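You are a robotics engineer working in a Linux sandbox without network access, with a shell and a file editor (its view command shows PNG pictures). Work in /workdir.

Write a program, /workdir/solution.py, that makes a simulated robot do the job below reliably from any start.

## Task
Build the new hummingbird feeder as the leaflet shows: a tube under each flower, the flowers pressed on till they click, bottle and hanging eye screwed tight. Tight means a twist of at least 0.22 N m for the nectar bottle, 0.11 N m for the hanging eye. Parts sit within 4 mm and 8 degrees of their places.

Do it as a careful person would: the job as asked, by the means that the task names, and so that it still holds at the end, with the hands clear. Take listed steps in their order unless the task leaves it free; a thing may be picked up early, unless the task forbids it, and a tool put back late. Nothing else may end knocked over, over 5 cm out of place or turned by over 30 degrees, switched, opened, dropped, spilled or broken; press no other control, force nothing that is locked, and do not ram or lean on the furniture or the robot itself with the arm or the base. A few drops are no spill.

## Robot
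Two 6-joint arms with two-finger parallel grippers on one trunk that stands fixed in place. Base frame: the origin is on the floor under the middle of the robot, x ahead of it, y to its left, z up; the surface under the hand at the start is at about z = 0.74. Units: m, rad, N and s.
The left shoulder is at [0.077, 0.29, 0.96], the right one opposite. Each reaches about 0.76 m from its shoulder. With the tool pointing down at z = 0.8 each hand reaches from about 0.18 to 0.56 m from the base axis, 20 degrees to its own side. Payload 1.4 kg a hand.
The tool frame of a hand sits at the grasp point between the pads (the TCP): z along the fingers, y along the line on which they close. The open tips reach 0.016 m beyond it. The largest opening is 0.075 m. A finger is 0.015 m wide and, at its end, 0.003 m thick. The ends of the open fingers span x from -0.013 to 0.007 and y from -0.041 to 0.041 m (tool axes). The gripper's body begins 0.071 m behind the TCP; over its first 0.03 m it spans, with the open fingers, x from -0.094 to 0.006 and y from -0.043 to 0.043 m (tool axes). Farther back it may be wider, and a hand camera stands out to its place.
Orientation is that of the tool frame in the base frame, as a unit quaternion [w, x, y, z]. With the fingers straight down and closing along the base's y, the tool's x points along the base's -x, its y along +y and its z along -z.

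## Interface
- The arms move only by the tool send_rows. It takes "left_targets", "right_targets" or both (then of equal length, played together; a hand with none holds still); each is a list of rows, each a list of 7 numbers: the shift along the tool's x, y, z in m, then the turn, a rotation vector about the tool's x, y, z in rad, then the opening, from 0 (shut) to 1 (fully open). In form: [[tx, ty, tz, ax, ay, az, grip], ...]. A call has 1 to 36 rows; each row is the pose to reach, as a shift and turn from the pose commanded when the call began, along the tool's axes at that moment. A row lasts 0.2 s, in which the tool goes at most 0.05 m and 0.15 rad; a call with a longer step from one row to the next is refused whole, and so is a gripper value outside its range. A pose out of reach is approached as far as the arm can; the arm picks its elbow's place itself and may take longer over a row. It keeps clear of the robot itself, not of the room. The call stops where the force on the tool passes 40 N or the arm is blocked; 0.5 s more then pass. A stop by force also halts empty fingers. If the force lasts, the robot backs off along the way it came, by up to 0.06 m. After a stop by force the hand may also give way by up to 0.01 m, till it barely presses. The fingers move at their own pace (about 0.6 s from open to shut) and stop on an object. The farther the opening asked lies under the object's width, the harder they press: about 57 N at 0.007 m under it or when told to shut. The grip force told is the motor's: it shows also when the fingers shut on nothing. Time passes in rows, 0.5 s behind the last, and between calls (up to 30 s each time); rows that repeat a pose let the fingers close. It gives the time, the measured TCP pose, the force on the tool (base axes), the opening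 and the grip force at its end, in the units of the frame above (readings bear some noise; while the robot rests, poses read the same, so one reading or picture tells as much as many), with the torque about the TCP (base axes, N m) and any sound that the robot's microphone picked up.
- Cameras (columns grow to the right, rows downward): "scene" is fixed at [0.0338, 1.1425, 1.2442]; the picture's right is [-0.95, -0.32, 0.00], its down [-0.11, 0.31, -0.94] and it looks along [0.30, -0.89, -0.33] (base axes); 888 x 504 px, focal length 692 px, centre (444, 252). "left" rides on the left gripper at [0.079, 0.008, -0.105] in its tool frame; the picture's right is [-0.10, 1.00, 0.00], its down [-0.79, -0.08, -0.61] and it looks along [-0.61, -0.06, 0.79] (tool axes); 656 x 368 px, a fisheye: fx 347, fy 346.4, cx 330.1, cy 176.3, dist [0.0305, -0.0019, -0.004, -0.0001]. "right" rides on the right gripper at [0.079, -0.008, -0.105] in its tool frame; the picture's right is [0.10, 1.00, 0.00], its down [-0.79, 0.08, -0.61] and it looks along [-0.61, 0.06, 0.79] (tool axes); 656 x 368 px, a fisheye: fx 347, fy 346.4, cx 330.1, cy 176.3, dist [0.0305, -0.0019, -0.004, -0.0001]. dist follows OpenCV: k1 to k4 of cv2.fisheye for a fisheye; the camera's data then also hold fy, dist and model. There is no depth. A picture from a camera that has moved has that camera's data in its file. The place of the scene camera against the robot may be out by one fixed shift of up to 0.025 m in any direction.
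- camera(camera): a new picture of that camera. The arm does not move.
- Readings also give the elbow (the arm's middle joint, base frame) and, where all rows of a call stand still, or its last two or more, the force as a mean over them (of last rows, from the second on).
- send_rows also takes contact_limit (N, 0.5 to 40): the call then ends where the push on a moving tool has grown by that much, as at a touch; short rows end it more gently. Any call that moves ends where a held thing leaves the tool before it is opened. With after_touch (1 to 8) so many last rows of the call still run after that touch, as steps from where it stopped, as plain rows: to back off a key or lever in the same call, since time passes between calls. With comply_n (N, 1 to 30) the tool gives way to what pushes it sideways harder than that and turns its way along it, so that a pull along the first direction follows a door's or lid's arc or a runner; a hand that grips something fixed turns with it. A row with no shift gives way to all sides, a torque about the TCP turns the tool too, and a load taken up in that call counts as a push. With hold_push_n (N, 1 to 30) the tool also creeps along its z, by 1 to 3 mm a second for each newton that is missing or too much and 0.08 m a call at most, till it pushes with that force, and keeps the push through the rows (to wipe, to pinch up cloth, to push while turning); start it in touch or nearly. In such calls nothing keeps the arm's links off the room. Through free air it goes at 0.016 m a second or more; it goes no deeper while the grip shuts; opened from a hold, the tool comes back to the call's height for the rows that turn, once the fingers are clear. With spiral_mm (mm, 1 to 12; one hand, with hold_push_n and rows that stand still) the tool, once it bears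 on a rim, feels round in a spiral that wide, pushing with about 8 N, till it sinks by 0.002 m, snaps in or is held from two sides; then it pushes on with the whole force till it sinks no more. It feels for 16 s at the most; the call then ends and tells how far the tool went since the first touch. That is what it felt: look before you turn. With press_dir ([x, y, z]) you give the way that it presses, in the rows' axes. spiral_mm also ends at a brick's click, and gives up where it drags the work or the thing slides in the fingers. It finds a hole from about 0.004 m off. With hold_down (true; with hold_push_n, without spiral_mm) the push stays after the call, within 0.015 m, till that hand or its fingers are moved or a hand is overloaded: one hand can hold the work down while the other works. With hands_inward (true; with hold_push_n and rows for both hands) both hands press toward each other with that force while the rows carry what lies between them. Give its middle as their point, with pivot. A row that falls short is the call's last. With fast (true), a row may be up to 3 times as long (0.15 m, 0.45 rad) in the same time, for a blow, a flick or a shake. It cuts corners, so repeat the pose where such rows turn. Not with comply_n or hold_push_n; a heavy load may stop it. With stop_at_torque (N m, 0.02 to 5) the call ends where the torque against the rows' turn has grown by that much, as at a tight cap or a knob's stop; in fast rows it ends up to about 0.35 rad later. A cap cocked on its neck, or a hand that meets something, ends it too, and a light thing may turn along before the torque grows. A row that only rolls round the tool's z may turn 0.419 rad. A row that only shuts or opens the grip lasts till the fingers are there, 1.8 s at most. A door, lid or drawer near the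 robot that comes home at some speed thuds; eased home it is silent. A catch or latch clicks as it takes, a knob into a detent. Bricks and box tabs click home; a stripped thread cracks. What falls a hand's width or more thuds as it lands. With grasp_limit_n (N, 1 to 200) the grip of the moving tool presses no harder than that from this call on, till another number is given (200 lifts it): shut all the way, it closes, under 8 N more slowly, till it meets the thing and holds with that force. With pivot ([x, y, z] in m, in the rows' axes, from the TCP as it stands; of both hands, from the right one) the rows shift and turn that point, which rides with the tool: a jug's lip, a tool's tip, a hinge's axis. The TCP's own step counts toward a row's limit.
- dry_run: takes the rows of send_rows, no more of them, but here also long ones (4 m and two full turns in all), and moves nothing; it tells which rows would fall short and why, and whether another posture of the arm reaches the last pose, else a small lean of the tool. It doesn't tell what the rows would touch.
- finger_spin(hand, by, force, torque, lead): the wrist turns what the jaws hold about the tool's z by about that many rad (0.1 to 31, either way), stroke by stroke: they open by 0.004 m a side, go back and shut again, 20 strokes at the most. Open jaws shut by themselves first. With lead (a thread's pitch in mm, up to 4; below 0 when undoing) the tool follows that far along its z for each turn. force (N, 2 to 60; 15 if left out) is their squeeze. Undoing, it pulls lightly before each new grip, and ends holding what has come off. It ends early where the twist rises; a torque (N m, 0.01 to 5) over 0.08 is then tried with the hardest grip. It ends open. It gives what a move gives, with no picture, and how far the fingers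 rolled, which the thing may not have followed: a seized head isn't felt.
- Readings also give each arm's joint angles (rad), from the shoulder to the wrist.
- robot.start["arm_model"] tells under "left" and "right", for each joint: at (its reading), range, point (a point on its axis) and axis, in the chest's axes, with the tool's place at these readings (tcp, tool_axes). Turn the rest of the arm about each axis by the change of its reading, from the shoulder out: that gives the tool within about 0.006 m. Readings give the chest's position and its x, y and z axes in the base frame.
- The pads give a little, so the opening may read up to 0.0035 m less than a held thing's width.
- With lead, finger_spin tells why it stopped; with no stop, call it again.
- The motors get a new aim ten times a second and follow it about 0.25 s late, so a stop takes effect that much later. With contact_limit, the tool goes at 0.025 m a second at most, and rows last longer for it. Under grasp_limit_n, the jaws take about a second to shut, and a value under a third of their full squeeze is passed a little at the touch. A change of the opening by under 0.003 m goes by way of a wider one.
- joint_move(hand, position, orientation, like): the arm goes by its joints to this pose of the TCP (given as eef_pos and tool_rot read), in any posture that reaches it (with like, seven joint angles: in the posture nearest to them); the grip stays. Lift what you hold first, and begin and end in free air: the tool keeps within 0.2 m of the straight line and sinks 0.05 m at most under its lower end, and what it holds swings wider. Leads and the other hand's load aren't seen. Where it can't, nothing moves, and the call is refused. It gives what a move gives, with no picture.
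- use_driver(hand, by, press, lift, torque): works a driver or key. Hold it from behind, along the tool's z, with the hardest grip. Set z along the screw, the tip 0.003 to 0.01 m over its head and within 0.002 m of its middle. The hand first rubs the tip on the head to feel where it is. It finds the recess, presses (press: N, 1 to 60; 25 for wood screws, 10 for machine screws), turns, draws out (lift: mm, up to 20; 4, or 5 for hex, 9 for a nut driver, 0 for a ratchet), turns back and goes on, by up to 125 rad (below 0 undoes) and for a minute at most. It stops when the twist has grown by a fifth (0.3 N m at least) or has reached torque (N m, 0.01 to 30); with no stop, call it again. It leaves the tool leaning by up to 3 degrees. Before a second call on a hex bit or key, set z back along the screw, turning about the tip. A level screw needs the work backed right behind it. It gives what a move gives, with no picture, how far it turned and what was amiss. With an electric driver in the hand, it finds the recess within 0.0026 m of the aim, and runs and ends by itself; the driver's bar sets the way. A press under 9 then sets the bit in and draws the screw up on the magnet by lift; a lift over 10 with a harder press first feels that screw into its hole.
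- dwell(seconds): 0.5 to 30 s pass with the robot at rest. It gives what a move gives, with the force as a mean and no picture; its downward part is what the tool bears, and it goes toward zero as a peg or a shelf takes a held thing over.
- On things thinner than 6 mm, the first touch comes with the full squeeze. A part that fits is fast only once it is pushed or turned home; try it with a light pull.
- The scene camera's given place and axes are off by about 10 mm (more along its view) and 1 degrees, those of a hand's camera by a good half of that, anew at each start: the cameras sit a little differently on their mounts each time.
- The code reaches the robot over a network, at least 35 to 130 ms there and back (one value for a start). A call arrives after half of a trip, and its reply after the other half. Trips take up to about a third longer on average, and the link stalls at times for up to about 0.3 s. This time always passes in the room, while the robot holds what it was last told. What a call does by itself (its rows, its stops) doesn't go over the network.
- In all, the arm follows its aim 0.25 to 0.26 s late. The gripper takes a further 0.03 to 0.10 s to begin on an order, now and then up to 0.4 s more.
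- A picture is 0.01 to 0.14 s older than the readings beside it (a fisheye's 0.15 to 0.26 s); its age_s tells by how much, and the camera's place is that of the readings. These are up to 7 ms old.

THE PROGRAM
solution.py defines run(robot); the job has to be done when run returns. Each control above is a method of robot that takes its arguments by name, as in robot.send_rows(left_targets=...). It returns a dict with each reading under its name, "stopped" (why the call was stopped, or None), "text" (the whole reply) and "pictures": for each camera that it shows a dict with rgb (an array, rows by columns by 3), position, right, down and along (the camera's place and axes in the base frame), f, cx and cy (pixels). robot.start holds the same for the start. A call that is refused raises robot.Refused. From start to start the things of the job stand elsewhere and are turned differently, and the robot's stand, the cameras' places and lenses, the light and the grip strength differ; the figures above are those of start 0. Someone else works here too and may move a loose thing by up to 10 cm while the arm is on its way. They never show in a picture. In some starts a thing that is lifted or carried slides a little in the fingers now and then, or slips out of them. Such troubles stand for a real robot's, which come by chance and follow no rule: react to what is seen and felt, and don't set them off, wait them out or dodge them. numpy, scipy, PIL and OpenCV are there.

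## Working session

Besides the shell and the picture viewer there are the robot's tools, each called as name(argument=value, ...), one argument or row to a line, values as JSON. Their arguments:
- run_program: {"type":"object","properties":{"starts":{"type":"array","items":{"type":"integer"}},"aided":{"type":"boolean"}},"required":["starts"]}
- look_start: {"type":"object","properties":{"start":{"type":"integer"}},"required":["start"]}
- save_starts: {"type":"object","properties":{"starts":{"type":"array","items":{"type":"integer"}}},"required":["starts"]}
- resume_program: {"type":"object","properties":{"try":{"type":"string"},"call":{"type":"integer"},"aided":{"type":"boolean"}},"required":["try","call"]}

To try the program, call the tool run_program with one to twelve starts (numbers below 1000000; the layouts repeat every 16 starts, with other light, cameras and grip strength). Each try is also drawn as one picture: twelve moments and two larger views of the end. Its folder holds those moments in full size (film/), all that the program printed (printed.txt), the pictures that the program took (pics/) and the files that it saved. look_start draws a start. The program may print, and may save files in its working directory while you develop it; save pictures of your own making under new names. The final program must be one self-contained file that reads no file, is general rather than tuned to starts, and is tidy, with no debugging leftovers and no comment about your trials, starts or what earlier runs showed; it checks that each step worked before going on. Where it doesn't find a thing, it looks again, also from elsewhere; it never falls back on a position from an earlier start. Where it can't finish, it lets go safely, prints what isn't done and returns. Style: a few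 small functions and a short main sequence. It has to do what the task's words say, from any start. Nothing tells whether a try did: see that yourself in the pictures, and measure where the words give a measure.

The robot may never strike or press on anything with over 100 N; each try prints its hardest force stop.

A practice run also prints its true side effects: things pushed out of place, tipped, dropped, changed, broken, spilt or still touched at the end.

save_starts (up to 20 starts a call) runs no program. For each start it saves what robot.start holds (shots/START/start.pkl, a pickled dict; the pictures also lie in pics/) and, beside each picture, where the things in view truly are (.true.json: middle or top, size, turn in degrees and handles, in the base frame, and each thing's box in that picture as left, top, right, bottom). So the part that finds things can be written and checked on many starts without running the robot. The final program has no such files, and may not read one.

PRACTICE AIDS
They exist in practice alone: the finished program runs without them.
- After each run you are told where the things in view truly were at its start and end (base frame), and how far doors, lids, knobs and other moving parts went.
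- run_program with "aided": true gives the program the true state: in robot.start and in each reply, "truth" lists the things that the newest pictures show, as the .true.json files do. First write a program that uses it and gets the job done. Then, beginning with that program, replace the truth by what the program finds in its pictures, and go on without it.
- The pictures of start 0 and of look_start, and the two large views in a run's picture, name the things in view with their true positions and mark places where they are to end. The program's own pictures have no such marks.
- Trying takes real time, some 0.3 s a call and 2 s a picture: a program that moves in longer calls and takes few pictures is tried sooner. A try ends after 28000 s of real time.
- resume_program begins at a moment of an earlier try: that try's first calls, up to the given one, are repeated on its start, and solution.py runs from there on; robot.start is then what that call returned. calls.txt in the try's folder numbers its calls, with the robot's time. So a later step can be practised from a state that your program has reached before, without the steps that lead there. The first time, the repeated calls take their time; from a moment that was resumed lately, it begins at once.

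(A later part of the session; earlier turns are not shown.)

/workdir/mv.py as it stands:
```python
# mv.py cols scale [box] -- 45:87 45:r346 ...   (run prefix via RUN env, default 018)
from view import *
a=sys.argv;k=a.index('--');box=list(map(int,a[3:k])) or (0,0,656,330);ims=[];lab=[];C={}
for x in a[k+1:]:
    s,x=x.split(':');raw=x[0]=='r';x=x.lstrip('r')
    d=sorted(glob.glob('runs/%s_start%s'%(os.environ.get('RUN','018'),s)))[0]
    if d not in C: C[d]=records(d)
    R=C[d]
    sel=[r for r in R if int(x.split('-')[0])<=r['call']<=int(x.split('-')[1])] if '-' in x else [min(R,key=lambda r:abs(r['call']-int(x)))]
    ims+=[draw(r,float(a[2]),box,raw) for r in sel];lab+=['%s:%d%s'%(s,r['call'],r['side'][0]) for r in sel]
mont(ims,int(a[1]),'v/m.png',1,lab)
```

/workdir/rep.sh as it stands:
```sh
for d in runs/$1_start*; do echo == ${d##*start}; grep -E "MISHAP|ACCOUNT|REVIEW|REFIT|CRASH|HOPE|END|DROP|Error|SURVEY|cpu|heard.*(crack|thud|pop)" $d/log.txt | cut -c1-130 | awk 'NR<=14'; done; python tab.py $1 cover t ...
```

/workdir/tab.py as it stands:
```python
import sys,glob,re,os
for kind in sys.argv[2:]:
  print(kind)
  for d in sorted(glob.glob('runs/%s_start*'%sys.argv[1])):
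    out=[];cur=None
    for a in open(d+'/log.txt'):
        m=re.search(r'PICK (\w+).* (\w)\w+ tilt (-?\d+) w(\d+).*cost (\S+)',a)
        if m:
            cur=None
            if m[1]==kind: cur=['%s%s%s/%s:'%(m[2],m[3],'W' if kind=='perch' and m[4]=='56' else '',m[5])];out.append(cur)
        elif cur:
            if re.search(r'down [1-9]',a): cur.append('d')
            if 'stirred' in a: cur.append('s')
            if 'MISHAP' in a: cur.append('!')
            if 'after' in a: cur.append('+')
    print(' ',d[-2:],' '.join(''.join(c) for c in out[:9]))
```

run_program(
  starts=[112,119,124,126,127,130,136,138,141,155,163,164],
)

```text
start 112: the program ran to its end; ended at 1565 s after 926 calls; force stops 0; side effects: none; picture: runs/040_start112/film.png
truly, at the start (base frame, m): feeder basin middle [0.439, -0.072, 0.773], turned 168.0 degrees; feeder cover middle [0.691, 0.164, 0.751], turned 6.0 degrees; feed tube middle [0.37, 0.402, 0.756], turned 128.0 degrees; feeder perch middle [0.36, -0.263, 0.765], turned -90.0 degrees; feed tube middle [0.281, 0.132, 0.756], turned 107.0 degrees; feeder perch middle [0.36, -0.309, 0.765], turned -90.0 degrees; feed tube middle [0.269, 0.03, 0.756], turned 160.0 degrees; feeder perch middle [0.36, -0.355, 0.765], turned -90.0 degrees; feed tube middle [0.335, 0.379, 0.756], turned -86.0 degrees; feeder perch middle [0.36, -0.401, 0.765], turned -90.0 degrees; feed tube middle [0.314, 0.22, 0.756], turned 134.0 degrees; feeder perch middle [0.36, -0.447, 0.765], turned -90.0 degrees; seal ring middle [0.461, 0.369, 0.743], turned 110.0 degrees; ant moat middle [0.664, 0.349, 0.753], turned -36.0 degrees; feeder flower middle [0.423, -0.361, 0.75], turned -154.0 degrees; feeder flower middle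 [0.425, -0.425, 0.75], turned -89.0 degrees
truly, at the end (base frame, m): feeder basin middle [0.438, -0.07, 0.773], turned 168.0 degrees; feeder cover middle [0.442, -0.06, 0.779], turned -49.0 degrees; feeder perch middle [0.53, -0.114, 0.767], turned 150.0 degrees; feeder perch middle [0.517, 0.006, 0.767], turned 42.0 degrees; feeder perch middle [0.398, 0.032, 0.767], turned 114.0 degrees; feeder perch middle [0.418, -0.164, 0.767], turned 78.0 degrees; feeder perch middle [0.337, -0.073, 0.767], turned 6.0 degrees; seal ring middle [0.439, -0.062, 0.793], turned 65.0 degrees; ant moat middle [0.441, -0.062, 0.909], turned -90.0 degrees; feeder flower middle [0.428, -0.112, 0.783], turned -67.0 degrees; feeder flower middle [0.389, -0.068, 0.783], turned -85.0 degrees; feeder flower middle [0.482, -0.088, 0.783], turned -100.0 degrees; feeder flower middle [0.419, -0.017, 0.783], turned 20.0 degrees; feeder flower middle [0.477, -0.03, 0.783], turned 164.0 degrees; nectar bottle middle [0.44, -0.063, 0.864], turned 93.0 degrees; hanging eye middle [0.44, -0.063, 0.944], turned -13.0 degrees
The feeder is built.

start 119: the program ran to its end; ended at 1421 s after 867 calls; force stops 0; side effects: none; picture: runs/040_start119/film.png
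truly, at the start (base frame, m): feeder basin middle [0.484, -0.063, 0.773], turned -90.0 degrees; feeder cover middle [0.505, 0.173, 0.751], turned -87.0 degrees; feed tube middle [0.291, 0.312, 0.756], turned -133.0 degrees; feeder perch middle [0.366, -0.237, 0.765], turned -93.0 degrees; feed tube middle [0.34, -0.007, 0.756], turned -127.0 degrees; feeder perch middle [0.364, -0.283, 0.765], turned -93.0 degrees; feed tube middle [0.651, -0.04, 0.756], turned 104.0 degrees; feeder perch middle [0.362, -0.329, 0.765], turned -93.0 degrees; feed tube middle [0.361, 0.413, 0.756], turned 163.0 degrees; feeder perch middle [0.359, -0.375, 0.765], turned -93.0 degrees; feed tube middle [0.341, -0.044, 0.756], turned -111.0 degrees; feeder perch middle [0.357, -0.42, 0.765], turned -93.0 degrees; seal ring middle [0.442, 0.301, 0.743], turned 85.0 degrees; ant moat middle [0.668, 0.263, 0.753], turned -58.0 degrees; feeder flower middle [0.31, -0.176, 0.75], turned -138.0 degrees; feeder flower middle [0.316, -0.103, 0.75], turned -156.0 degrees
truly, at the end (base frame, m): feeder basin middle [0.329, -0.071, 0.773], turned 90.0 degrees; feeder cover middle [0.334, -0.07, 0.779], turned 90.0 degrees; feeder perch middle [0.421, -0.008, 0.767], turned 36.0 degrees; feeder perch middle [0.304, 0.029, 0.767], turned 108.0 degrees; feeder perch middle [0.233, -0.071, 0.767], turned -180.0 degrees; feeder perch middle [0.305, -0.17, 0.767], turned 71.0 degrees; feeder perch middle [0.422, -0.131, 0.767], turned 144.0 degrees; seal ring middle [0.336, -0.07, 0.793], turned 56.0 degrees; ant moat middle [0.337, -0.07, 0.909], turned -103.0 degrees; feeder flower middle [0.378, -0.04, 0.783], turned 27.0 degrees; feeder flower middle [0.378, -0.099, 0.783], turned 57.0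 degrees; feeder flower middle [0.288, -0.07, 0.783], turned -71.0 degrees; feeder flower middle [0.322, -0.022, 0.783], turned 130.0 degrees; feeder flower middle [0.322, -0.118, 0.783], turned -11.0 degrees; nectar bottle middle [0.337, -0.07, 0.864], turned -118.0 degrees; hanging eye middle [0.337, -0.07, 0.944], turned 11.0 degrees
The feeder is built.

start 124: the program ran to its end; ended at 1371 s after 857 calls; force stops 0; side effects: none; picture: runs/040_start124/film.png
truly, at the start (base frame, m): feeder basin middle [0.438, -0.08, 0.773], turned -90.0 degrees; feeder cover middle [0.511, 0.145, 0.751], turned -86.0 degrees; feed tube middle [0.251, 0.041, 0.756], turned 149.0 degrees; feeder perch middle [0.31, -0.263, 0.765], turned -90.0 degrees; feed tube middle [0.395, 0.206, 0.756], turned -84.0 degrees; feeder perch middle [0.31, -0.309, 0.765], turned -90.0 degrees; feed tube middle [0.394, 0.25, 0.756], turned -26.0 degrees; feeder perch middle [0.31, -0.355, 0.765], turned -90.0 degrees; feed tube middle [0.3, -0.08, 0.756], turned -151.0 degrees; feeder perch middle [0.31, -0.401, 0.765], turned -90.0 degrees; feed tube middle [0.435, 0.263, 0.756], turned -66.0 degrees; feeder perch middle [0.31, -0.447, 0.765], turned -90.0 degrees; seal ring middle [0.58, 0.272, 0.743], turned -93.0 degrees; ant moat middle [0.372, 0.354, 0.753], turned -7.0 degrees; feeder flower middle [0.233, -0.424, 0.75], turned 144.0 degrees; feeder flower middle [0.243, -0.128, 0.75], turned -107.0 degrees
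truly, at the end (base frame, m): feeder basin middle [0.438, -0.08, 0.773], turned -90.0 degrees; feeder cover middle [0.433, -0.081, 0.779], turned -90.0 degrees; feeder perch middle [0.346, -0.019, 0.767], turned 143.0 degrees; feeder perch middle [0.463, -0.18, 0.767], turned 108.0 degrees; feeder perch middle [0.534, -0.081, 0.767], turned -1.0 degrees; feeder perch middle [0.463, 0.018, 0.767], turned 72.0 degrees; feeder perch middle [0.346, -0.142, 0.767], turned 36.0 degrees; seal ring middle [0.429, -0.08, 0.793], turned -110.0 degrees; ant moat middle [0.43, -0.08, 0.909], turned -69.0 degrees; feeder flower middle [0.48, -0.081, 0.783], turned -105.0 degrees; feeder flower middle [0.445, -0.033, 0.783], turned -82.0 degrees; feeder flower middle [0.389, -0.052, 0.783], turned 148.0 degrees; feeder flower middle [0.389, -0.11, 0.783], turned -151.0 degrees; feeder flower middle [0.445, -0.128, 0.783], turned -151.0 degrees; nectar bottle middle [0.43, -0.08, 0.864], turned 44.0 degrees; hanging eye middle [0.43, -0.08, 0.944], turned -92.0 degrees
The feeder is built.

start 126: the program ran to its end; ended at 1462 s after 929 calls; force stops 0; side effects: none; picture: runs/040_start126/film.png
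truly, at the start (base frame, m): feeder basin middle [0.529, 0.024, 0.773], turned 93.0 degrees; feeder cover middle [0.565, 0.275, 0.751], turned -105.0 degrees; feed tube middle [0.424, 0.424, 0.756], turned -40.0 degrees; feeder perch middle [0.305, -0.154, 0.765], turned -90.0 degrees; feed tube middle [0.448, 0.229, 0.756], turned -176.0 degrees; feeder perch middle [0.305, -0.2, 0.765], turned -90.0 degrees; feed tube middle [0.443, 0.188, 0.756], turned 161.0 degrees; feeder perch middle [0.305, -0.246, 0.765], turned -90.0 degrees; feed tube middle [0.292, 0.294, 0.756], turned 150.0 degrees; feeder perch middle [0.305, -0.292, 0.765], turned -90.0 degrees; feed tube middle [0.433, -0.119, 0.756], turned 73.0 degrees; feeder perch middle [0.305, -0.338, 0.765], turned -90.0 degrees; seal ring middle [0.302, 0.122, 0.743], turned 5.0 degrees; ant moat middle [0.521, 0.485, 0.753], turned -68.0 degrees; feeder flower middle [0.589, -0.387, 0.75], turned -140.0 degrees; feeder flower middle [0.472, -0.387, 0.75], turned -94.0 degrees
truly, at the end (base frame, m): feeder basin middle [0.372, -0.006, 0.773], turned -84.0 degrees; feeder cover middle [0.363, -0.005, 0.779], turned 60.0 degrees; feeder perch middle [0.408, -0.102, 0.767], turned 114.0 degrees; feeder perch middle [0.386, 0.095, 0.767], turned 78.0 degrees; feeder perch middle [0.469, 0.005, 0.767], turned 6.0 degrees; feeder perch middle [0.288, -0.077, 0.767], turned -138.0 degrees; feeder perch middle [0.275, 0.045, 0.767], turned 150.0 degrees; seal ring middle [0.364, -0.007, 0.793], turned -12.0 degrees; ant moat middle [0.365, -0.006, 0.909], turned -140.0 degrees; feeder flower middle [0.323, 0.018, 0.783], turned 70.0 degrees; feeder flower middle [0.329, -0.04, 0.783], turned -110.0 degrees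; feeder flower middle [0.376, 0.042, 0.783], turned 39.0 degrees; feeder flower middle [0.416, -0.001, 0.783], turned 39.0 degrees; feeder flower middle [0.387, -0.052, 0.783], turned -76.0 degrees; nectar bottle middle [0.365, -0.007, 0.864], turned 43.0 degrees; hanging eye middle [0.365, -0.007, 0.944], turned -80.0 degrees
The feeder is built.

start 127: the program ran to its end; ended at 1558 s after 953 calls; force stops 0; side effects: none; picture: runs/040_start127/film.png
truly, at the start (base frame, m): feeder basin middle [0.541, -0.016, 0.773], turned -86.0 degrees; feeder cover middle [0.53, 0.259, 0.751], turned 149.0 degrees; feed tube middle [0.478, 0.419, 0.756], turned 8.0 degrees; feeder perch middle [0.354, -0.149, 0.765], turned -105.0 degrees; feed tube middle [0.303, 0.431, 0.756], turned -117.0 degrees; feeder perch middle [0.342, -0.193, 0.765], turned -105.0 degrees; feed tube middle [0.602, 0.406, 0.756], turned 133.0 degrees; feeder perch middle [0.331, -0.238, 0.765], turned -105.0 degrees; feed tube middle [0.29, -0.02, 0.756], turned 126.0 degrees; feeder perch middle [0.319, -0.282, 0.765], turned -105.0 degrees; feed tube middle [0.338, 0.105, 0.756], turned -154.0 degrees; feeder perch middle [0.307, -0.327, 0.765], turned -105.0 degrees; seal ring middle [0.585, 0.424, 0.743], turned 27.0 degrees; ant moat middle [0.669, 0.466, 0.753], turned -105.0 degrees; feeder flower middle [0.343, 0.041, 0.75], turned -32.0 degrees; feeder flower middle [0.352, -0.043, 0.75], turned 47.0 degrees
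truly, at the end (base frame, m): feeder basin middle [0.349, 0.01, 0.773], turned -176.0 degrees; feeder cover middle [0.346, 0.022, 0.779], turned 39.0 degrees; feeder perch middle [0.282, 0.099, 0.767], turned 129.0 degrees; feeder perch middle [0.404, 0.106, 0.767], turned -122.0 degrees; feeder perch middle [0.449, -0.008, 0.767], turned 164.0 degrees; feeder perch middle [0.355, -0.087, 0.767], turned -87.0 degrees; feeder perch middle [0.251, -0.021, 0.767], turned -158.0 degrees; seal ring middle [0.348, 0.018, 0.793], turned -15.0 degrees; ant moat middle [0.349, 0.017, 0.909], turned -163.0 degrees; feeder flower middle [0.317, 0.057, 0.783], turned -122.0 degrees; feeder flower middle [0.376, 0.061, 0.783], turned -6.0 degrees; feeder flower middle [0.302, 0.001, 0.783], turned 169.0 degrees; feeder flower middle [0.351, -0.031, 0.783], turned -49.0 degrees; feeder flower middle [0.397, 0.006, 0.783], turned 178.0 degrees; nectar bottle middle [0.348, 0.018, 0.864], turned 13.0 degrees; hanging eye middle [0.348, 0.018, 0.944], turned 16.0 degrees
The feeder is built.

start 130: the program ran to its end; ended at 1547 s after 983 calls; force stops 0; side effects: none; picture: runs/040_start130/film.png
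truly, at the start (base frame, m): feeder basin middle [0.508, -0.016, 0.773], turned -87.0 degrees; feeder cover middle [0.63, 0.326, 0.751], turned 88.0 degrees; feed tube middle [0.467, 0.138, 0.756], turned 117.0 degrees; feeder perch middle [0.343, -0.26, 0.765], turned -87.0 degrees; feed tube middle [0.524, 0.14, 0.756], turned -116.0 degrees; feeder perch middle [0.345, -0.306, 0.765], turned -87.0 degrees; feed tube middle [0.368, -0.07, 0.756], turned -170.0 degrees; feeder perch middle [0.348, -0.352, 0.765], turned -87.0 degrees; feed tube middle [0.3, -0.033, 0.756], turned -166.0 degrees; feeder perch middle [0.35, -0.398, 0.765], turned -87.0 degrees; feed tube middle [0.399, 0.243, 0.756], turned -82.0 degrees; feeder perch middle [0.352, -0.444, 0.765], turned -87.0 degrees; seal ring middle [0.307, 0.136, 0.743], turned 172.0 degrees; ant moat middle [0.465, 0.413, 0.753], turned -136.0 degrees; feeder flower middle [0.283, -0.348, 0.75], turned -21.0 degrees; feeder flower middle [0.465, -0.298, 0.75], turned 52.0 degrees
truly, at the end (base frame, m): feeder basin middle [0.384, 0.002, 0.773], turned -86.0 degrees; feeder cover middle [0.373, 0.003, 0.779], turned 58.0 degrees; feeder perch middle [0.403, 0.102, 0.767], turned -106.0 degrees; feeder perch middle [0.48, 0.008, 0.767], turned 3.0 degrees; feeder perch middle [0.289, 0.057, 0.767], turned 148.0 degrees; feeder perch middle [0.415, -0.096, 0.767], turned 112.0 degrees; feeder perch middle [0.297, -0.066, 0.767], turned 40.0 degrees; seal ring middle [0.377, 0.001, 0.793], turned 145.0 degrees; ant moat middle [0.377, 0.001, 0.909], turned 128.0 degrees; feeder flower middle [0.334, 0.027, 0.783], turned 43.0 degrees; feeder flower middle [0.338, -0.031, 0.783], turned 67.0 degrees;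 feeder flower middle [0.395, -0.046, 0.783], turned 67.0 degrees; feeder flower middle [0.388, 0.049, 0.783], turned -2.0 degrees; feeder flower middle [0.426, 0.004, 0.783], turned 41.0 degrees; nectar bottle middle [0.377, 0.001, 0.864], turned 74.0 degrees; hanging eye middle [0.377, 0.001, 0.944], turned 15.0 degrees
The feeder is built.

start 136: the program ran to its end; ended at 1365 s after 849 calls; force stops 0; side effects: none; picture: runs/040_start136/film.png
truly, at the start (base frame, m): feeder basin middle [0.355, 0.036, 0.773], turned -81.0 degrees; feeder cover middle [0.421, 0.268, 0.751], turned 2.0 degrees; feed tube middle [0.198, 0.375, 0.756], turned 166.0 degrees; feeder perch middle [0.269, -0.136, 0.765], turned -81.0 degrees; feed tube middle [0.217, 0.248, 0.756], turned -156.0 degrees; feeder perch middle [0.276, -0.181, 0.765], turned -81.0 degrees; feed tube middle [0.489, 0.468, 0.756], turned 94.0 degrees; feeder perch middle [0.283, -0.227, 0.765], turned -81.0 degrees; feed tube middle [0.556, 0.353, 0.756], turned 153.0 degrees; feeder perch middle [0.29, -0.272, 0.765], turned -81.0 degrees; feed tube middle [0.367, 0.399, 0.756], turned 171.0 degrees; feeder perch middle [0.297, -0.318, 0.765], turned -81.0 degrees; seal ring middle [0.34, 0.448, 0.743], turned 84.0 degrees; ant moat middle [0.418, 0.484, 0.753], turned 98.0 degrees; feeder flower middle [0.206, -0.184, 0.75], turned 132.0 degrees; feeder flower middle [0.192, -0.024, 0.75], turned 32.0 degrees
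truly, at the end (base frame, m): feeder basin middle [0.357, 0.034, 0.773], turned -82.0 degrees; feeder cover middle [0.351, 0.037, 0.779], turned -10.0 degrees; feeder perch middle [0.258, 0.083, 0.767], turned -28.0 degrees; feeder perch middle [0.395, -0.06, 0.767], turned -64.0 degrees; feeder perch middle [0.369, 0.136, 0.767], turned -100.0 degrees; feeder perch middle [0.453, 0.047, 0.767], turned 8.0 degrees; feeder perch middle [0.275, -0.039, 0.767], turned 43.0 degrees; seal ring middle [0.35, 0.034, 0.793], turned 32.0 degrees; ant moat middle [0.35, 0.034, 0.909], turned 25.0 degrees; feeder flower middle [0.359, 0.083, 0.783], turned -82.0 degrees; feeder flower middle [0.314, -0.001, 0.783], turned -97.0 degrees; feeder flower middle [0.372, -0.011, 0.783], turned 32.0 degrees; feeder flower middle [0.306, 0.057, 0.783], turned -52.0 degrees; nectar bottle middle [0.35, 0.033, 0.864], turned 153.0 degrees; hanging eye middle [0.35, 0.033, 0.944], turned 18.0 degrees; tube block middle [0.27, 0.295, 0.749], turned -90.0 degrees
The feeder is built.

start 138: the program ran to its end; ended at 1442 s after 897 calls; force stops 0; side effects: none; picture: runs/040_start138/film.png
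truly, at the start (base frame, m): feeder basin middle [0.483, -0.15, 0.773], turned -91.0 degrees; feeder cover middle [0.595, 0.084, 0.751], turned -84.0 degrees; feed tube middle [0.435, 0.0, 0.756], turned 150.0 degrees; feeder perch middle [0.36, -0.313, 0.765], turned -87.0 degrees; feed tube middle [0.45, 0.146, 0.756], turned 67.0 degrees; feeder perch middle [0.363, -0.359, 0.765], turned -87.0 degrees; feed tube middle [0.325, -0.088, 0.756], turned 60.0 degrees; feeder perch middle [0.365, -0.405, 0.765], turned -87.0 degrees; feed tube middle [0.655, -0.123, 0.756], turned 14.0 degrees; feeder perch middle [0.367, -0.451, 0.765], turned -87.0 degrees; feed tube middle [0.638, 0.28, 0.756], turned 87.0 degrees; feeder perch middle [0.369, -0.497, 0.765], turned -87.0 degrees; seal ring middle [0.693, 0.355, 0.743], turned 40.0 degrees; ant moat middle [0.766, 0.159, 0.753], turned -43.0 degrees; feeder flower middle [0.297, -0.322, 0.75], turned -16.0 degrees; feeder flower middle [0.627, -0.209, 0.75], turned 167.0 degrees
truly, at the end (base frame, m): feeder basin middle [0.484, -0.15, 0.773], turned -91.0 degrees; feeder cover middle [0.479, -0.149, 0.779], turned -90.0 degrees; feeder perch middle [0.58, -0.151, 0.767], turned -1.0 degrees; feeder perch middle [0.506, -0.249, 0.767], turned -73.0 degrees; feeder perch middle [0.392, -0.087, 0.767], turned -37.0 degrees; feeder perch middle [0.391, -0.209, 0.767], turned 35.0 degrees; feeder perch middle [0.51, -0.052, 0.767], turned 71.0 degrees; seal ring middle [0.475, -0.149, 0.793], turned -7.0 degrees; ant moat middle [0.476, -0.15, 0.909], turned -112.0 degrees; feeder flower middle [0.526, -0.149, 0.783], turned -115.0 degrees; feeder flower middle [0.491, -0.102, 0.783], turned -152.0 degrees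; feeder flower middle [0.491, -0.197, 0.783], turned 138.0 degrees; feeder flower middle [0.435, -0.178, 0.783], turned -166.0 degrees; feeder flower middle [0.435, -0.12, 0.783], turned 168.0 degrees; nectar bottle middle [0.476, -0.149, 0.864], turned 42.0 degrees; hanging eye middle [0.476, -0.149, 0.944], turned -18.0 degrees
The feeder is built.

start 141: the program ran to its end; ended at 1497 s after 915 calls; force stops 0; side effects: none; picture: runs/040_start141/film.png
truly, at the start (base frame, m): feeder basin middle [0.405, -0.075, 0.773], turned -89.0 degrees; feeder cover middle [0.535, 0.175, 0.751], turned -89.0 degrees; feed tube middle [0.456, 0.297, 0.756], turned -166.0 degrees; feeder perch middle [0.308, -0.278, 0.765], turned -89.0 degrees; feed tube middle [0.331, 0.339, 0.756], turned 46.0 degrees; feeder perch middle [0.309, -0.324, 0.765], turned -89.0 degrees; feed tube middle [0.563, 0.325, 0.756], turned 87.0 degrees; feeder perch middle [0.309, -0.371, 0.765], turned -90.0 degrees; feed tube middle [0.422, 0.23, 0.756], turned 54.0 degrees; feeder perch middle [0.311, -0.416, 0.765], turned -89.0 degrees; feed tube middle [0.249, 0.107, 0.756], turned -28.0 degrees; feeder perch middle [0.312, -0.462, 0.765], turned -89.0 degrees; seal ring middle [0.261, 0.375, 0.743], turned -33.0 degrees; ant moat middle [0.372, 0.399, 0.753], turned 111.0 degrees; feeder flower middle [0.246, -0.02, 0.75], turned 115.0 degrees; feeder flower middle [0.567, -0.239, 0.75], turned 96.0 degrees
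truly, at the end (base frame, m): feeder basin middle [0.405, -0.075, 0.773], turned -89.0 degrees; feeder cover middle [0.398, -0.078, 0.779], turned -161.0 degrees; feeder perch middle [0.431, -0.174, 0.767], turned -71.0 degrees; feeder perch middle [0.313, -0.015, 0.767], turned -35.0 degrees; feeder perch middle [0.501, -0.074, 0.767], turned 0.0 degrees; feeder perch middle [0.428, 0.024, 0.767], turned 73.0 degrees; feeder perch middle [0.315, -0.138, 0.767], turned 37.0 degrees; seal ring middle [0.398, -0.075, 0.793], turned -136.0 degrees; ant moat middle [0.398, -0.075, 0.909], turned 30.0 degrees; feeder flower middle [0.447, -0.074, 0.783], turned 78.0 degrees; feeder flower middle [0.414, -0.122, 0.783], turned 123.0 degrees; feeder flower middle [0.411, -0.027, 0.783], turned 3.0 degrees; feeder flower middle [0.356, -0.046, 0.783], turned 140.0 degrees; feeder flower middle [0.357, -0.105, 0.783], turned 51.0 degrees; nectar bottle middle [0.398, -0.075, 0.864], turned 164.0 degrees; hanging eye middle [0.398, -0.075, 0.944], turned -1.0 degrees
The feeder is built.

start 155: the program ran to its end; ended at 1692 s after 1049 calls; force stops 0; side effects: none; picture: runs/040_start155/film.png
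truly, at the start (base frame, m): feeder basin middle [0.429, -0.116, 0.773], turned -101.0 degrees; feeder cover middle [0.413, 0.125, 0.751], turned -7.0 degrees; feed tube middle [0.19, -0.079, 0.756], turned -163.0 degrees; feeder perch middle [0.297, -0.345, 0.765], turned -88.0 degrees; feed tube middle [0.224, 0.131, 0.756], turned 93.0 degrees; feeder perch middle [0.299, -0.391, 0.765], turned -88.0 degrees; feed tube middle [0.229, -0.121, 0.756], turned -174.0 degrees; feeder perch middle [0.301, -0.437, 0.765], turned -88.0 degrees; feed tube middle [0.28, -0.058, 0.746], turned -137.0 degrees; feeder perch middle [0.302, -0.483, 0.765], turned -88.0 degrees; feed tube middle [0.224, -0.293, 0.756], turned 155.0 degrees; feeder perch middle [0.304, -0.529, 0.765], turned -87.0 degrees; seal ring middle [0.37, 0.327, 0.743], turned -159.0 degrees; ant moat middle [0.566, 0.344, 0.753], turned -132.0 degrees; feeder flower middle [0.253, -0.062, 0.75], turned 164.0 degrees; feeder flower middle [0.292, -0.275, 0.75], turned 150.0 degrees
truly, at the end (base frame, m): feeder basin middle [0.429, -0.116, 0.773], turned -102.0 degrees; feeder cover middle [0.423, -0.112, 0.779], turned -30.0 degrees; feeder perch middle [0.433, -0.218, 0.767], turned 96.0 degrees; feeder perch middle [0.327, -0.158, 0.767], turned 24.0 degrees; feeder perch middle [0.351, -0.038, 0.767], turned -48.0 degrees; feeder perch middle [0.473, -0.024, 0.767], turned 60.0 degrees; feeder perch middle [0.523, -0.136, 0.767], turned -12.0 degrees; seal ring middle [0.421, -0.113, 0.793], turned 140.0 degrees; ant moat middle [0.422, -0.114, 0.909], turned -180.0 degrees; feeder flower middle [0.426, -0.165, 0.783], turned 61.0 degrees; feeder flower middle [0.375, -0.136, 0.783], turned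 150.0 degrees; feeder flower middle [0.387, -0.078, 0.783], turned -6.0 degrees; feeder flower middle [0.47, -0.125, 0.783], turned -179.0 degrees; feeder flower middle [0.446, -0.072, 0.783], turned 154.0 degrees; nectar bottle middle [0.422, -0.115, 0.864], turned -45.0 degrees; hanging eye middle [0.422, -0.115, 0.944], turned -10.0 degrees
The feeder is built.

start 163: the program ran to its end; ended at 1651 s after 1042 calls; force stops 0; side effects: none; picture: runs/040_start163/film.png
truly, at the start (base frame, m): feeder basin middle [0.54, 0.075, 0.773], turned -85.0 degrees; feeder cover middle [0.629, 0.302, 0.751], turned -87.0 degrees; feed tube middle [0.357, 0.236, 0.756], turned 154.0 degrees; feeder perch middle [0.424, -0.116, 0.765], turned -91.0 degrees; feed tube middle [0.386, 0.106, 0.756], turned 18.0 degrees; feeder perch middle [0.424, -0.162, 0.765], turned -91.0 degrees; feed tube middle [0.489, 0.455, 0.756], turned -90.0 degrees; feeder perch middle [0.423, -0.208, 0.765], turned -91.0 degrees; feed tube middle [0.575, 0.477, 0.756], turned -113.0 degrees; feeder perch middle [0.423, -0.254, 0.765], turned -91.0 degrees; feed tube middle [0.502, 0.255, 0.756], turned 64.0 degrees; feeder perch middle [0.422, -0.3, 0.765], turned -91.0 degrees; seal ring middle [0.351, 0.366, 0.743], turned 115.0 degrees; ant moat middle [0.525, 0.541, 0.753], turned 36.0 degrees; feeder flower middle [0.539, -0.293, 0.75], turned 62.0 degrees; feeder flower middle [0.693, 0.088, 0.75], turned 0.0 degrees
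truly, at the end (base frame, m): feeder basin middle [0.353, 0.024, 0.773], turned 124.0 degrees; feeder cover middle [0.357, 0.027, 0.779], turned 124.0 degrees; feeder perch middle [0.395, 0.126, 0.767], turned 70.0 degrees; feeder perch middle [0.278, 0.093, 0.767], turned 142.0 degrees; feeder perch middle [0.464, 0.025, 0.767], turned -2.0 degrees; feeder perch middle [0.273, -0.03, 0.767], turned -146.0 degrees; feeder perch middle [0.387, -0.072, 0.767], turned -74.0 degrees; seal ring middle [0.36, 0.028, 0.793], turned 109.0 degrees; ant moat middle [0.36, 0.029, 0.909], turned -39.0 degrees; feeder flower middle [0.377, 0.076, 0.783], turned -23.0 degrees; feeder flower middle [0.374, -0.019, 0.783], turned -140.0 degrees; feeder flower middle [0.319, 0.001, 0.783], turned -9.0 degrees; feeder flower middle [0.321, 0.059, 0.783], turned 106.0 degrees; feeder flower middle [0.41, 0.027, 0.783], turned 75.0 degrees; nectar bottle middle [0.359, 0.028, 0.864], turned -167.0 degrees; hanging eye middle [0.359, 0.028, 0.944], turned 5.0 degrees
The feeder is built.

start 164: the program ran to its end; ended at 1528 s after 891 calls; force stops 0; side effects: none; picture: runs/040_start164/film.png
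truly, at the start (base frame, m): feeder basin middle [0.493, -0.132, 0.773], turned -82.0 degrees; feeder cover middle [0.573, 0.111, 0.751], turned 106.0 degrees; feed tube middle [0.718, 0.262, 0.756], turned -76.0 degrees; feeder perch middle [0.426, -0.351, 0.765], turned -95.0 degrees; feed tube middle [0.714, 0.122, 0.756], turned 144.0 degrees; feeder perch middle [0.422, -0.396, 0.765], turned -95.0 degrees; feed tube middle [0.351, 0.166, 0.756], turned 141.0 degrees; feeder perch middle [0.418, -0.442, 0.765], turned -95.0 degrees; feed tube middle [0.653, -0.045, 0.756], turned -177.0 degrees; feeder perch middle [0.414, -0.488, 0.765], turned -95.0 degrees; feed tube middle [0.339, -0.134, 0.756], turned 2.0 degrees; feeder perch middle [0.409, -0.534, 0.765], turned -95.0 degrees; seal ring middle [0.702, 0.351, 0.743], turned -156.0 degrees; ant moat middle [0.768, 0.203, 0.753], turned -172.0 degrees; feeder flower middle [0.701, -0.281, 0.75], turned 141.0 degrees; feeder flower middle [0.755, -0.449, 0.75], turned 103.0 degrees
truly, at the end (base frame, m): feeder basin middle [0.397, -0.12, 0.773], turned -172.0 degrees; feeder cover middle [0.397, -0.11, 0.779], turned -29.0 degrees; feeder perch middle [0.324, -0.038, 0.767], turned -46.0 degrees; feeder perch middle [0.41, -0.217, 0.767], turned 98.0 degrees; feeder perch middle [0.498, -0.132, 0.767], turned -10.0 degrees; feeder perch middle [0.445, -0.022, 0.767], turned 62.0 degrees; feeder perch middle [0.303, -0.158, 0.767], turned 26.0 degrees; seal ring middle [0.397, -0.113, 0.793], turned 152.0 degrees; ant moat middle [0.396, -0.113, 0.909], turned 153.0 degrees; feeder flower middle [0.419, -0.07, 0.783], turned 173.0 degrees; feeder flower middle [0.361, -0.077, 0.783], turned 176.0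 degrees; feeder flower middle [0.444, -0.123, 0.783], turned 29.0 degrees; feeder flower middle [0.401, -0.163, 0.783], turned 130.0 degrees; feeder flower middle [0.35, -0.135, 0.783], turned -70.0 degrees; nectar bottle middle [0.396, -0.113, 0.864], turned 160.0 degrees; hanging eye middle [0.396, -0.113, 0.944], turned -176.0 degrees
The feeder is built.
```

```bash
cd /workdir && sh rep.sh 040
```

```text
== 112
31 t55 SURVEY {} basin(441 -64 773 l0 h42 c2 m76) eye(510 -370 759 l0 h155 c2 m63) tube(558 -549 746 l80 h107 c2 m84)
76 t158 MISHAP the tube does not show where it was
87 t186 ACCOUNT eye [510.8 -370.4] False
926 t1565 cpu 80
== 119
30 t51 SURVEY {'tube': 4} basin(478 -64 773 l0 h-0 c2 m84) tube(360 414 756 l0 h0 c2 m69)
195 t309 MISHAP the fingers did not get round the tube
867 t1420 cpu 77
== 124
31 t56 SURVEY {} basin(430 -80 773 l0 h0 c2 m87)
857 t1371 cpu 49
== 126
30 t51 SURVEY {} basin(537 24 773 l0 h39 c2 m88)
929 t1462 cpu 56
== 127
31 t57 SURVEY {} basin(535 -17 773 l0 h4 c2 m76)
31 t57 ACCOUNT perch [344.3 -199.8] False
37 t77 MISHAP the cover does not show where it was
953 t1558 cpu 68
== 130
31 t53 SURVEY {} basin(501 -16 773 l0 h3 c2 m79) bottle(608 -94 766 l89 h84 c2 m92)
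777 t1203 MISHAP the moat does not show where it was
983 t1547 cpu 66
== 136
30 t52 SURVEY {} basin(349 35 773 l0 h9 c2 m86)
205 t307 MISHAP the flower does not show where it was
330 t504 REVIEW flower
338 t522 REVIEW flower
849 t1365 cpu 68
== 138
30 t53 SURVEY {} basin(475 -150 773 l0 h-1 c2 m86) perch(381 -393 743 l97 h96 c2 m76)
69 t122 ACCOUNT perch [381.0 -414.0] True
683 t1087   reply send_rows stopped in row 32 (left hand): the held thing left the tool; the commanded pose is now the {'heard': '
684 t1088 MISHAP stopped in row 32 (left hand): the held thing left the tool; the commanded pose is now the measured one
897 t1442 cpu 75
== 141
30 t54 SURVEY {} basin(399 -76 773 l0 h1 c2 m81) bottle(351 -360 806 l38 h-149 c2 m96) tube(332 338 756 l0 h1 c1 m67)
915 t1497 cpu 61
== 155
30 t52 SURVEY {} basin(422 -115 773 l0 h60 c2 m81) bottle(347 -217 766 l89 h-177 c2 m94) tube(280 -57 746 l83 h-98 c2 m97)
62 t102 MISHAP the flower does not show where it was
78 t144   REFIT tube 876.9 77.1
93 t172 MISHAP the tube does not show where it was
131 t254   REFIT tube 969.5 201.5
143 t269 MISHAP the tube does not show where it was
1049 t1692 cpu 143
== 163
30 t52 SURVEY {} basin(533 75 773 l0 h5 c2 m79)
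1042 t1650 cpu 72
== 164
30 t55 SURVEY {} basin(487 -133 773 l0 h8 c2 m80)
30 t55 ACCOUNT perch [430.5 -363.3] False
30 t55 ACCOUNT eye [330.2 -290.6] False
729 t1221   REFIT moat 858.0 26.9
891 t1528 cpu 83
cover
  12 l42/2.4:d+
  19 l28/0.5:d+
  24 l28/0.4:d+
  26 l14/0.1:d+
  27 l35/0.7:! l35/0.7:d+
  30 l28/0.4:d+
  36 l7/0.1:d+
  38 l35/2.0:d+
  41 l14/0.2:d+
  55 r21/0.2:d+
  63 l28/0.4:d+
  64 l35/0.7:d+
tube
  12 r42/11.5:! r7/-0.1:d+ r14/-0.0:d+ l14/0.0:d+ l21/0.4:d+ l35/1.4:d+
  19 r7/-0.1:d+ r7/-0.1:d+ l28/0.4:d+ l35/1.4:d+ r42/2.3:! r42/3.4:d+
  24 r7/-0.1:d+ r7/-0.1:d+ l21/0.2:d+ r35/0.7:d+ l28/0.7:d+
  26 l7/-0.1:d+ r7/-0.1:d+ l7/-0.1:d+ l7/0.0:d+ l14/0.1:d+
  27 l7/-0.1:d+ l7/-0.1:d+ l7/-0.1:d+ l14/0.1:d+ l21/0.5:d+
  30 r14/-0.0:d+ l14/0.0:d+ r21/0.1:d+ l21/0.2:d+ l35/1.8:d+
  36 l7/-0.1:d+ l7/-0.1:d+ l14/0.0:d+ l-14/0.8:d+ l-7/1.5:d+
  38 r7/-0.1:d+ r7/-0.1:d+ r35/0.6:d+ l35/0.8:d+ r42/2.4:d+
  41 r7/-0.1:d+ l14/-0.0:d+ l14/-0.0:dd+ l21/0.2:d+ l28/0.5:d+
  55 r42/3.6:d! r35/10.7: r42/2.6:d! r14/6.8: l14/4.3: l49/1.2:d+ r7/0.2:d+ r-7/0.4:d+ r0/0.8:d+
  63 l14/0.0:d+ l21/0.1:d+ l21/0.2:d+ l28/0.6:d+ l35/0.8:d+
  64 r7/-0.1:d+ r21/0.1:d+ l42/2.1:d+ r42/2.2:d+ l49/7.6:d+
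flower
  12 r0/0.1:d+ r7/0.1:d+ r14/0.3:d+ r21/0.3:d+ r35/1.0:d+
  19 r7/0.0:d+ r7/0.0:d+ r14/0.1:d+ r21/0.5:d+ r21/0.8:d+
  24 r7/0.0:d+ r7/0.0:d+ r7/0.1:d+ r7/0.3:d+ r14/0.8:d+
  26 r7/0.0:d+ r7/0.1:d+ r14/0.2:dd+ r28/0.6:d+ r28/1.0:d+
  27 l7/0.0:dd+ l7/0.1:d+ r28/0.5:d+ r35/1.7:d+ r42/2.1: l14/0.2:d+
  30 r7/0.1:d+ r7/0.1:d+ r14/0.1:d+ r21/0.3:d+ r7/1.4:d+
  36 r7/0.0:! r7/0.0:d+ r7/0.1:d+ r0/0.3:d+ r-14/8.3:dd+ r-14/3.7:d+
  38 r7/0.0:d+ r14/0.4:ddd+ r28/0.5:d+ r28/0.6:d+ r7/1.1:d+
  41 r7/0.0:d+ r21/0.3:d+ r21/0.3:d+ r7/0.8:d+ r35/0.8:d+
  55 r-7/0.6:! r7/0.0:d+ r7/0.1:d+ r14/0.1:d+ r14/0.1:d+ r7/0.2:d+
  63 r14/0.1:dddd+ r14/0.1:dd+ r14/0.1:d+ r21/0.6:d+ l52/5.2: l7/0.0:ddd+
  64 r7/0.0:d+ r7/0.1:d+ r14/0.1:d+ r42/1.9: r7/0.0:d+ r53/13.8: r7/0.0:d+
perch
  12 r7W/0.2:d+ r7W/0.3:dd+ r14W/0.4:d+ r21W/0.6:dd+ r28W/0.7:dd+
  19 r7W/0.2:d+ r7W/0.4:d+ r7W/0.5:d+ r7W/0.3:ddd+ r0W/0.4:d+
  24 r7W/0.1:d+ r21W/0.3:d+ r7W/0.4:d+ r21W/0.4:d+ r7W/0.5:dd+
  26 l14W/0.1:d+ r7W/0.2:d+ r7W/0.3:d+ r28W/0.8:d+ r7W/0.2:d+
  27 r14W/0.1:d+ l35W/0.7:d+ l42W/2.7:dd+ r7W/0.3:d+ r7W/0.3:d+
  30 r7W/0.2:d+ r7W/0.4:d+ r7W/0.4:d+ r28W/0.6:dddd+ r21W/0.6:dd+
  36 l7W/0.1:ddd+ l21W/0.1:d+ r7W/0.2:d+ l28W/0.3:d+ r21W/0.5:d+
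  38 r7W/0.1:d+ r7W/0.3:d+ r21W/0.3:d+ r7W/0.4:d+ r21W/0.7:d+
  41 r7W/0.1:d+ r14W/0.3:d+ r21W/0.3:d+ r7W/0.4:d+ r7W/0.5:d+
  55 r14W/0.2:d+ r14W/0.2:d+ r7W/0.3:d+ r7W/0.1:d+ r7W/0.4:d+
  63 r7W/0.1:d+ r7W/0.3:d+ r7W/0.6:d+ r7W/0.2:d+ r7W/0.4:d+
  64 r7W/0.2:d+ r14W/0.2:d+ r14W/0.3:d+ r7W/0.4:d+ r7W/0.5:d+
ring
  12 l21/0.6:d+
  19 l14/0.4:d+
  24 l28/0.6:d+
  26 r7/0.4:d+
  27 l21/0.5:d+
  30 l7/0.4:d+
  36 l7/0.4:d+
  38 l42/2.5:d+
  41 l14/0.6:d+
  55 l28/0.6:d+
  63 l7/0.4:d+
  64 l35/1.1:d+
bottle
  12 r14/0.0:+++++++
  19 r14/0.0:+++++++
  24 r14/0.0:+++++++
  26 r7/0.0:+++++++
  27 r7/0.0:+++++++
  30 r-14/5.9: l56/1.5:++++++++
  36 r7/0.0:+++++++
  38 r14/0.0:+++++++
  41 r42/0.8: r7/0.0:+++++++
  55 r28/2.8: r7/0.0:+++++++
  63 l14/0.4: l14/0.0:+++++++
  64 r14/0.1:+++++++
moat
  12 l35/0.5:d+
  19 l35/0.6:dd+
  24 l35/0.5:d+
  26 l14/0.0:d+
  27 l42/2.0:d+
  30 l14/0.0:! l14/0.1:d+
  36 l14/0.0:d+
  38 l56/6.2:! r21/0.1:d+
  41 l28/0.2:d+
  55 l35/0.7:d+
  63 l21/0.1:d+
  64 l54/3.3: l28/0.5:d+
eye
  12 r21/0.1:++++++++++++++
  19 r14/-0.0:+++++++
  24 r35/1.1:+++++++++++++
  26 r14/0.3:++++++++++++
  27 r14/-0.0:+++++++++++++
  30 r21/0.1:+++++++++++++
  36 r21/0.0:++++++++
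  38 r21/0.0:+++++++++++++
  41 r14/-0.0:+++++++++++++
  55 r14/0.0:++++++++++++++
  63 r53/2.9: r21/0.1:++++++++++++++
  64 r14/-0.0:+++++++
```

View /workdir/runs/040_start155/film.png

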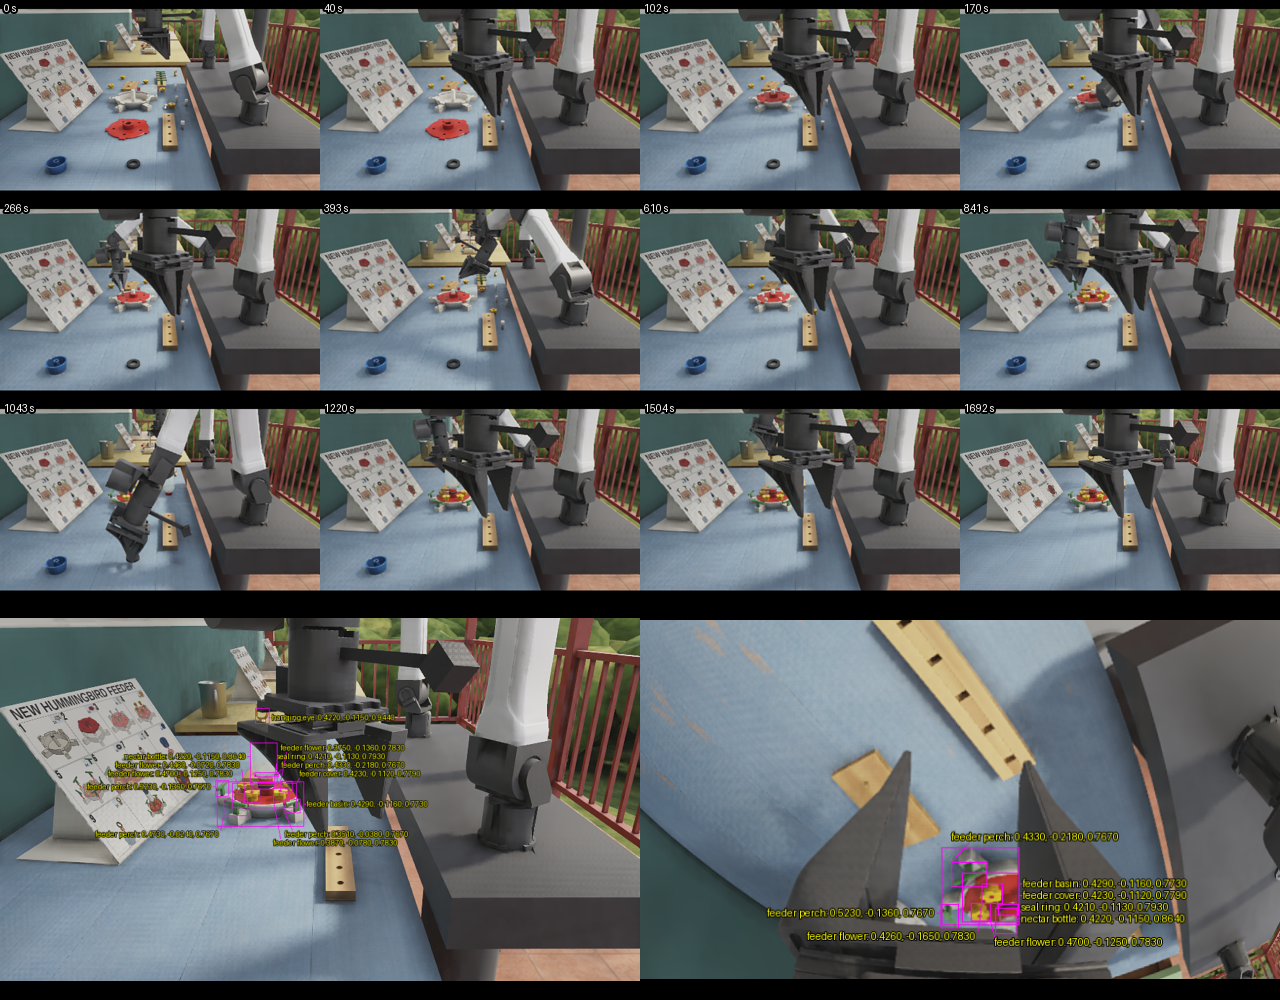

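```bash
cd /workdir && awk '$1>=28 && $1<=260' runs/040_start155/log.txt | grep -v -E "aimed|  down|width" | cut -c1-140; echo; awk '$1>=300 && $1<=420' runs/040_start136/log.txt | grep -v -E "aimed|  down|width" | cut -c1-140; echo;  awk '$1>=660 && $1<=720' runs/040_start138/log.txt | grep -v -E "aimed|  down|tighten" | cut -c1-220
```

```text
30 t52 SURVEY {} basin(422 -115 773 l0 h60 c2 m81) bottle(347 -217 766 l89 h-177 c2 m94) tube(280 -57 746 l83 h-98 c2 m97)
30 t52 PICK cover(414 122 751 l0 h10 c2 m92) right tilt 21 w38 o57 cost 0.2 
41 t73   held w 36.7 [6.1 0.4 23.9] q0.79
41 t73 FIT [422.8 -114.2] right tilt 21 r405 q3 1.89 q5 -0.1 q6 -0.1
59 t97   after [-0.3 0.0 0.1] 2.7 q0.76 True
59 t97 PICK flower(254 -61 749 l0 h73 c2 m87) right tilt -7 w30 o49 cost 0.6 TO TABLE
62 t102 MISHAP the flower does not show where it was
63 t106 PICK tube(280 -57 746 l82 h-98 c2 m97) right tilt 42 w14 o46 cost 3.6 
74 t137   held w 12.7 [-15.1 -0.4 32.4] q0.61
74 t137 FIT [387.2 -75.2] right tilt -40 r398 q3 1.27 q5 0.6 q6 -1.0
78 t144   REFIT tube 876.9 77.1
93 t172 MISHAP the tube does not show where it was
94 t175 PICK tube(378 -73 779 l79 h-122 c1 m90) right tilt 35 w14 o20 cost 10.7 
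107 t206   held w 12.6 [-15.3 0.1 29.6] q0.49
107 t206 SET [513.7 -212.1] lean 90 right tilt 46 r432 q3 2.21 q5 -0.4 q6 -0.3
116 t220   lies tube(501 -220 746 l82 h-151 c2 m94)
116 t220 PICK tube(501 -220 746 l82 h-151 c2 m94) right tilt 42 w14 o46 cost 2.6 
127 t244   held w 12.9 [-14.9 0.2 32.5] q0.65
127 t244 FIT [471.0 -121.3] right tilt -41 r447 q3 1.18 q5 -0.7 q6 1.2
131 t254   REFIT tube 969.5 201.5
143 t269 MISHAP the tube does not show where it was
144 t273 PICK tube(470 -114 780 l83 h79 c1 m89) right tilt 14 w14 o33 cost 6.8 TO TABLE
157 t305   held w 12.8 [27.7 -0.1 7.6] q0.68
157 t305 SET [400.0 -0.8] lean 90 right tilt 8 r471 q3 1.16 q5 -0.1 q6 -0.8
166 t317   lies tube(400 14 745 l90 h91 c2 m89)
166 t317 PICK tube(400 14 745 l90 h91 c2 m89) left tilt 14 w14 o46 cost 4.3 TO TABLE
182 t356   held w 12.8 [-25.2 -0.3 20.1] q0.67
182 t356 SET [513.7 22.1] lean 90 left tilt 13 r503 q3 1.13 q5 -0.0 q6 -0.1
191 t368   lies tube(499 29 743 l83 h150 c2 m89)
191 t368 PICK tube(499 29 743 l83 h150 c2 m89) left tilt 49 w14 o46 cost 1.2 
203 t385   held w 12.8 [-10.5 -0.0 35.4] q0.65
203 t385 FIT [374.9 -135.2] left tilt -34 r532 q3 1.21 q5 -0.6 q6 1.8
224 t424   after [0.3 -0.2 -0.0] 0.9 q0.75 True
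224 t424 PICK tube(230 -120 756 l0 h1 c2 m93) right tilt 7 w14 o33 cost 0.2 
239 t450   held w 13.0 [1.3 -0.0 35.8] q0.77
239 t450 FIT [446.5 -71.1] right tilt 6 r447 q3 1.24 q5 -0.1 q6 0.0
256 t473   after [0.3 -0.5 -0.2] 1.6 q0.80 True
256 t473 PICK tube(224 -291 756 l0 h2 c2 m89) right tilt -7 w14 o46 cost 0.4 

301 t459   nudged flower 900.3 806.2
314 t478   touched [1.1 2.6 9.7] [1.3 2.4]
326 t499   reply send_rows  {'heard': 'snap'}
330 t504   after [0.5 0.7 0.1] 1.0 q0.84 True
330 t504 REVIEW flower
338 t522 REVIEW flower
338 t522 PICK flower(208 -183 749 l0 h42 c2 m94) right tilt -14 w31 o44 cost 3.7 
350 t542   held w 29.5 [-4.1 -0.0 20.9] q0.79
350 t542 FIT [355.7 85.8] right tilt -14 r486 q3 1.19 q5 0.2 q6 -1.6
362 t563   reply send_rows  {'heard': 'snap'}
366 t567   after [-0.2 -1.0 0.1] 2.4 q0.87 True
366 t567 PICK perch(270 -136 765 l0 h99 c2 m96) left tilt 7 w56 o75 cost 0.1 
381 t593   held w 54.9 [2.8 -0.1 46.4] q0.85
381 t593 FIT [254.8 82.1] left tilt 6 r290 q3 2.13 q5 -0.0 q6 -0.3
391 t606   touched [2.1 -2.4 14.5] [-2.9 -1.2]
393 t608   nudged perch 938.0 835.9
398 t614   touched [-0.5 -0.1 14.3] [0.4 -0.3]
408 t627   after [0.4 0.3 -0.4] 1.1 q0.85 True
408 t627 PICK perch(277 -182 765 l0 h99 c2 m97) left tilt 21 w56 o75 cost 0.1 
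420 t642   held w 54.7 [14.1 -0.2 44.9] q0.91
420 t642 FIT [394.6 -56.7] left tilt 21 r486 q3 1.39 q5 0.1 q6 0.3

663 t1047   after [0.3 0.1 -5.4] 7.3 q0.80 True
663 t1047 PICK moat(765 156 753 l0 h-2 c2 m92) left tilt 56 w52 o70 cost 6.2 TO TABLE
679 t1075   width 49.6
682 t1079   held w 49.6 [13.7 -1.0 27.2] q0.63
682 t1079 SET [450.0 55.0] lean 0 left tilt 56 r453 q3 1.89 q5 0.9 q6 1.1
683 t1087   reply send_rows stopped in row 32 (left hand): the held thing left the tool; the commanded pose is now the {'heard': 'thud'}
684 t1088 MISHAP stopped in row 32 (left hand): the held thing left the tool; the commanded pose is now the measured one
690 t1098 PICK moat(429 52 753 l0 h3 c1 m84) right tilt 21 w52 o70 cost 0.1 
704 t1123   width 50.4
706 t1126   held w 50.4 [8.3 -0.0 28.8] q0.71
706 t1126 FIT [476.3 -151.0] right tilt 22 r439 q3 1.43 q5 0.0 q6 0.1
```

```bash
cd /workdir && awk '$1>=74 && $1<=143' runs/040_start155/log.txt | grep -E "aimed|  down|touched|nudged" | cut -c1-140; awk '$1>=203 && $1<=224' runs/040_start155/log.txt | grep -E "aimed|  down|touched|nudged" | cut -c1-140; RUN=040 python mv.py 4 1.5 220 90 460 300 -- 155:74-93 155:127-143 155:203-224
```

```text
87 t163   aimed [-0.3 0.4 24.0] -2.2 17.5 q0.87
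88 t166   down 14.0 [-0.1 1.2 12.3]
89 t168   down 0 [1.7 -0.0 11.1]
137 t261   aimed [0.4 -0.2 23.8] 2.7 7.1 q0.97
138 t263   down 14.0 [-3.0 -1.3 9.2]
139 t265   down 0 [0.4 1.8 7.4]
218 t416   aimed [0.1 -1.3 22.4] 2.4 7.7 q0.77
219 t418   down 14.0 [-1.3 0.6 9.4]
220 t420   down 0 [0.2 -0.4 3.9]
```

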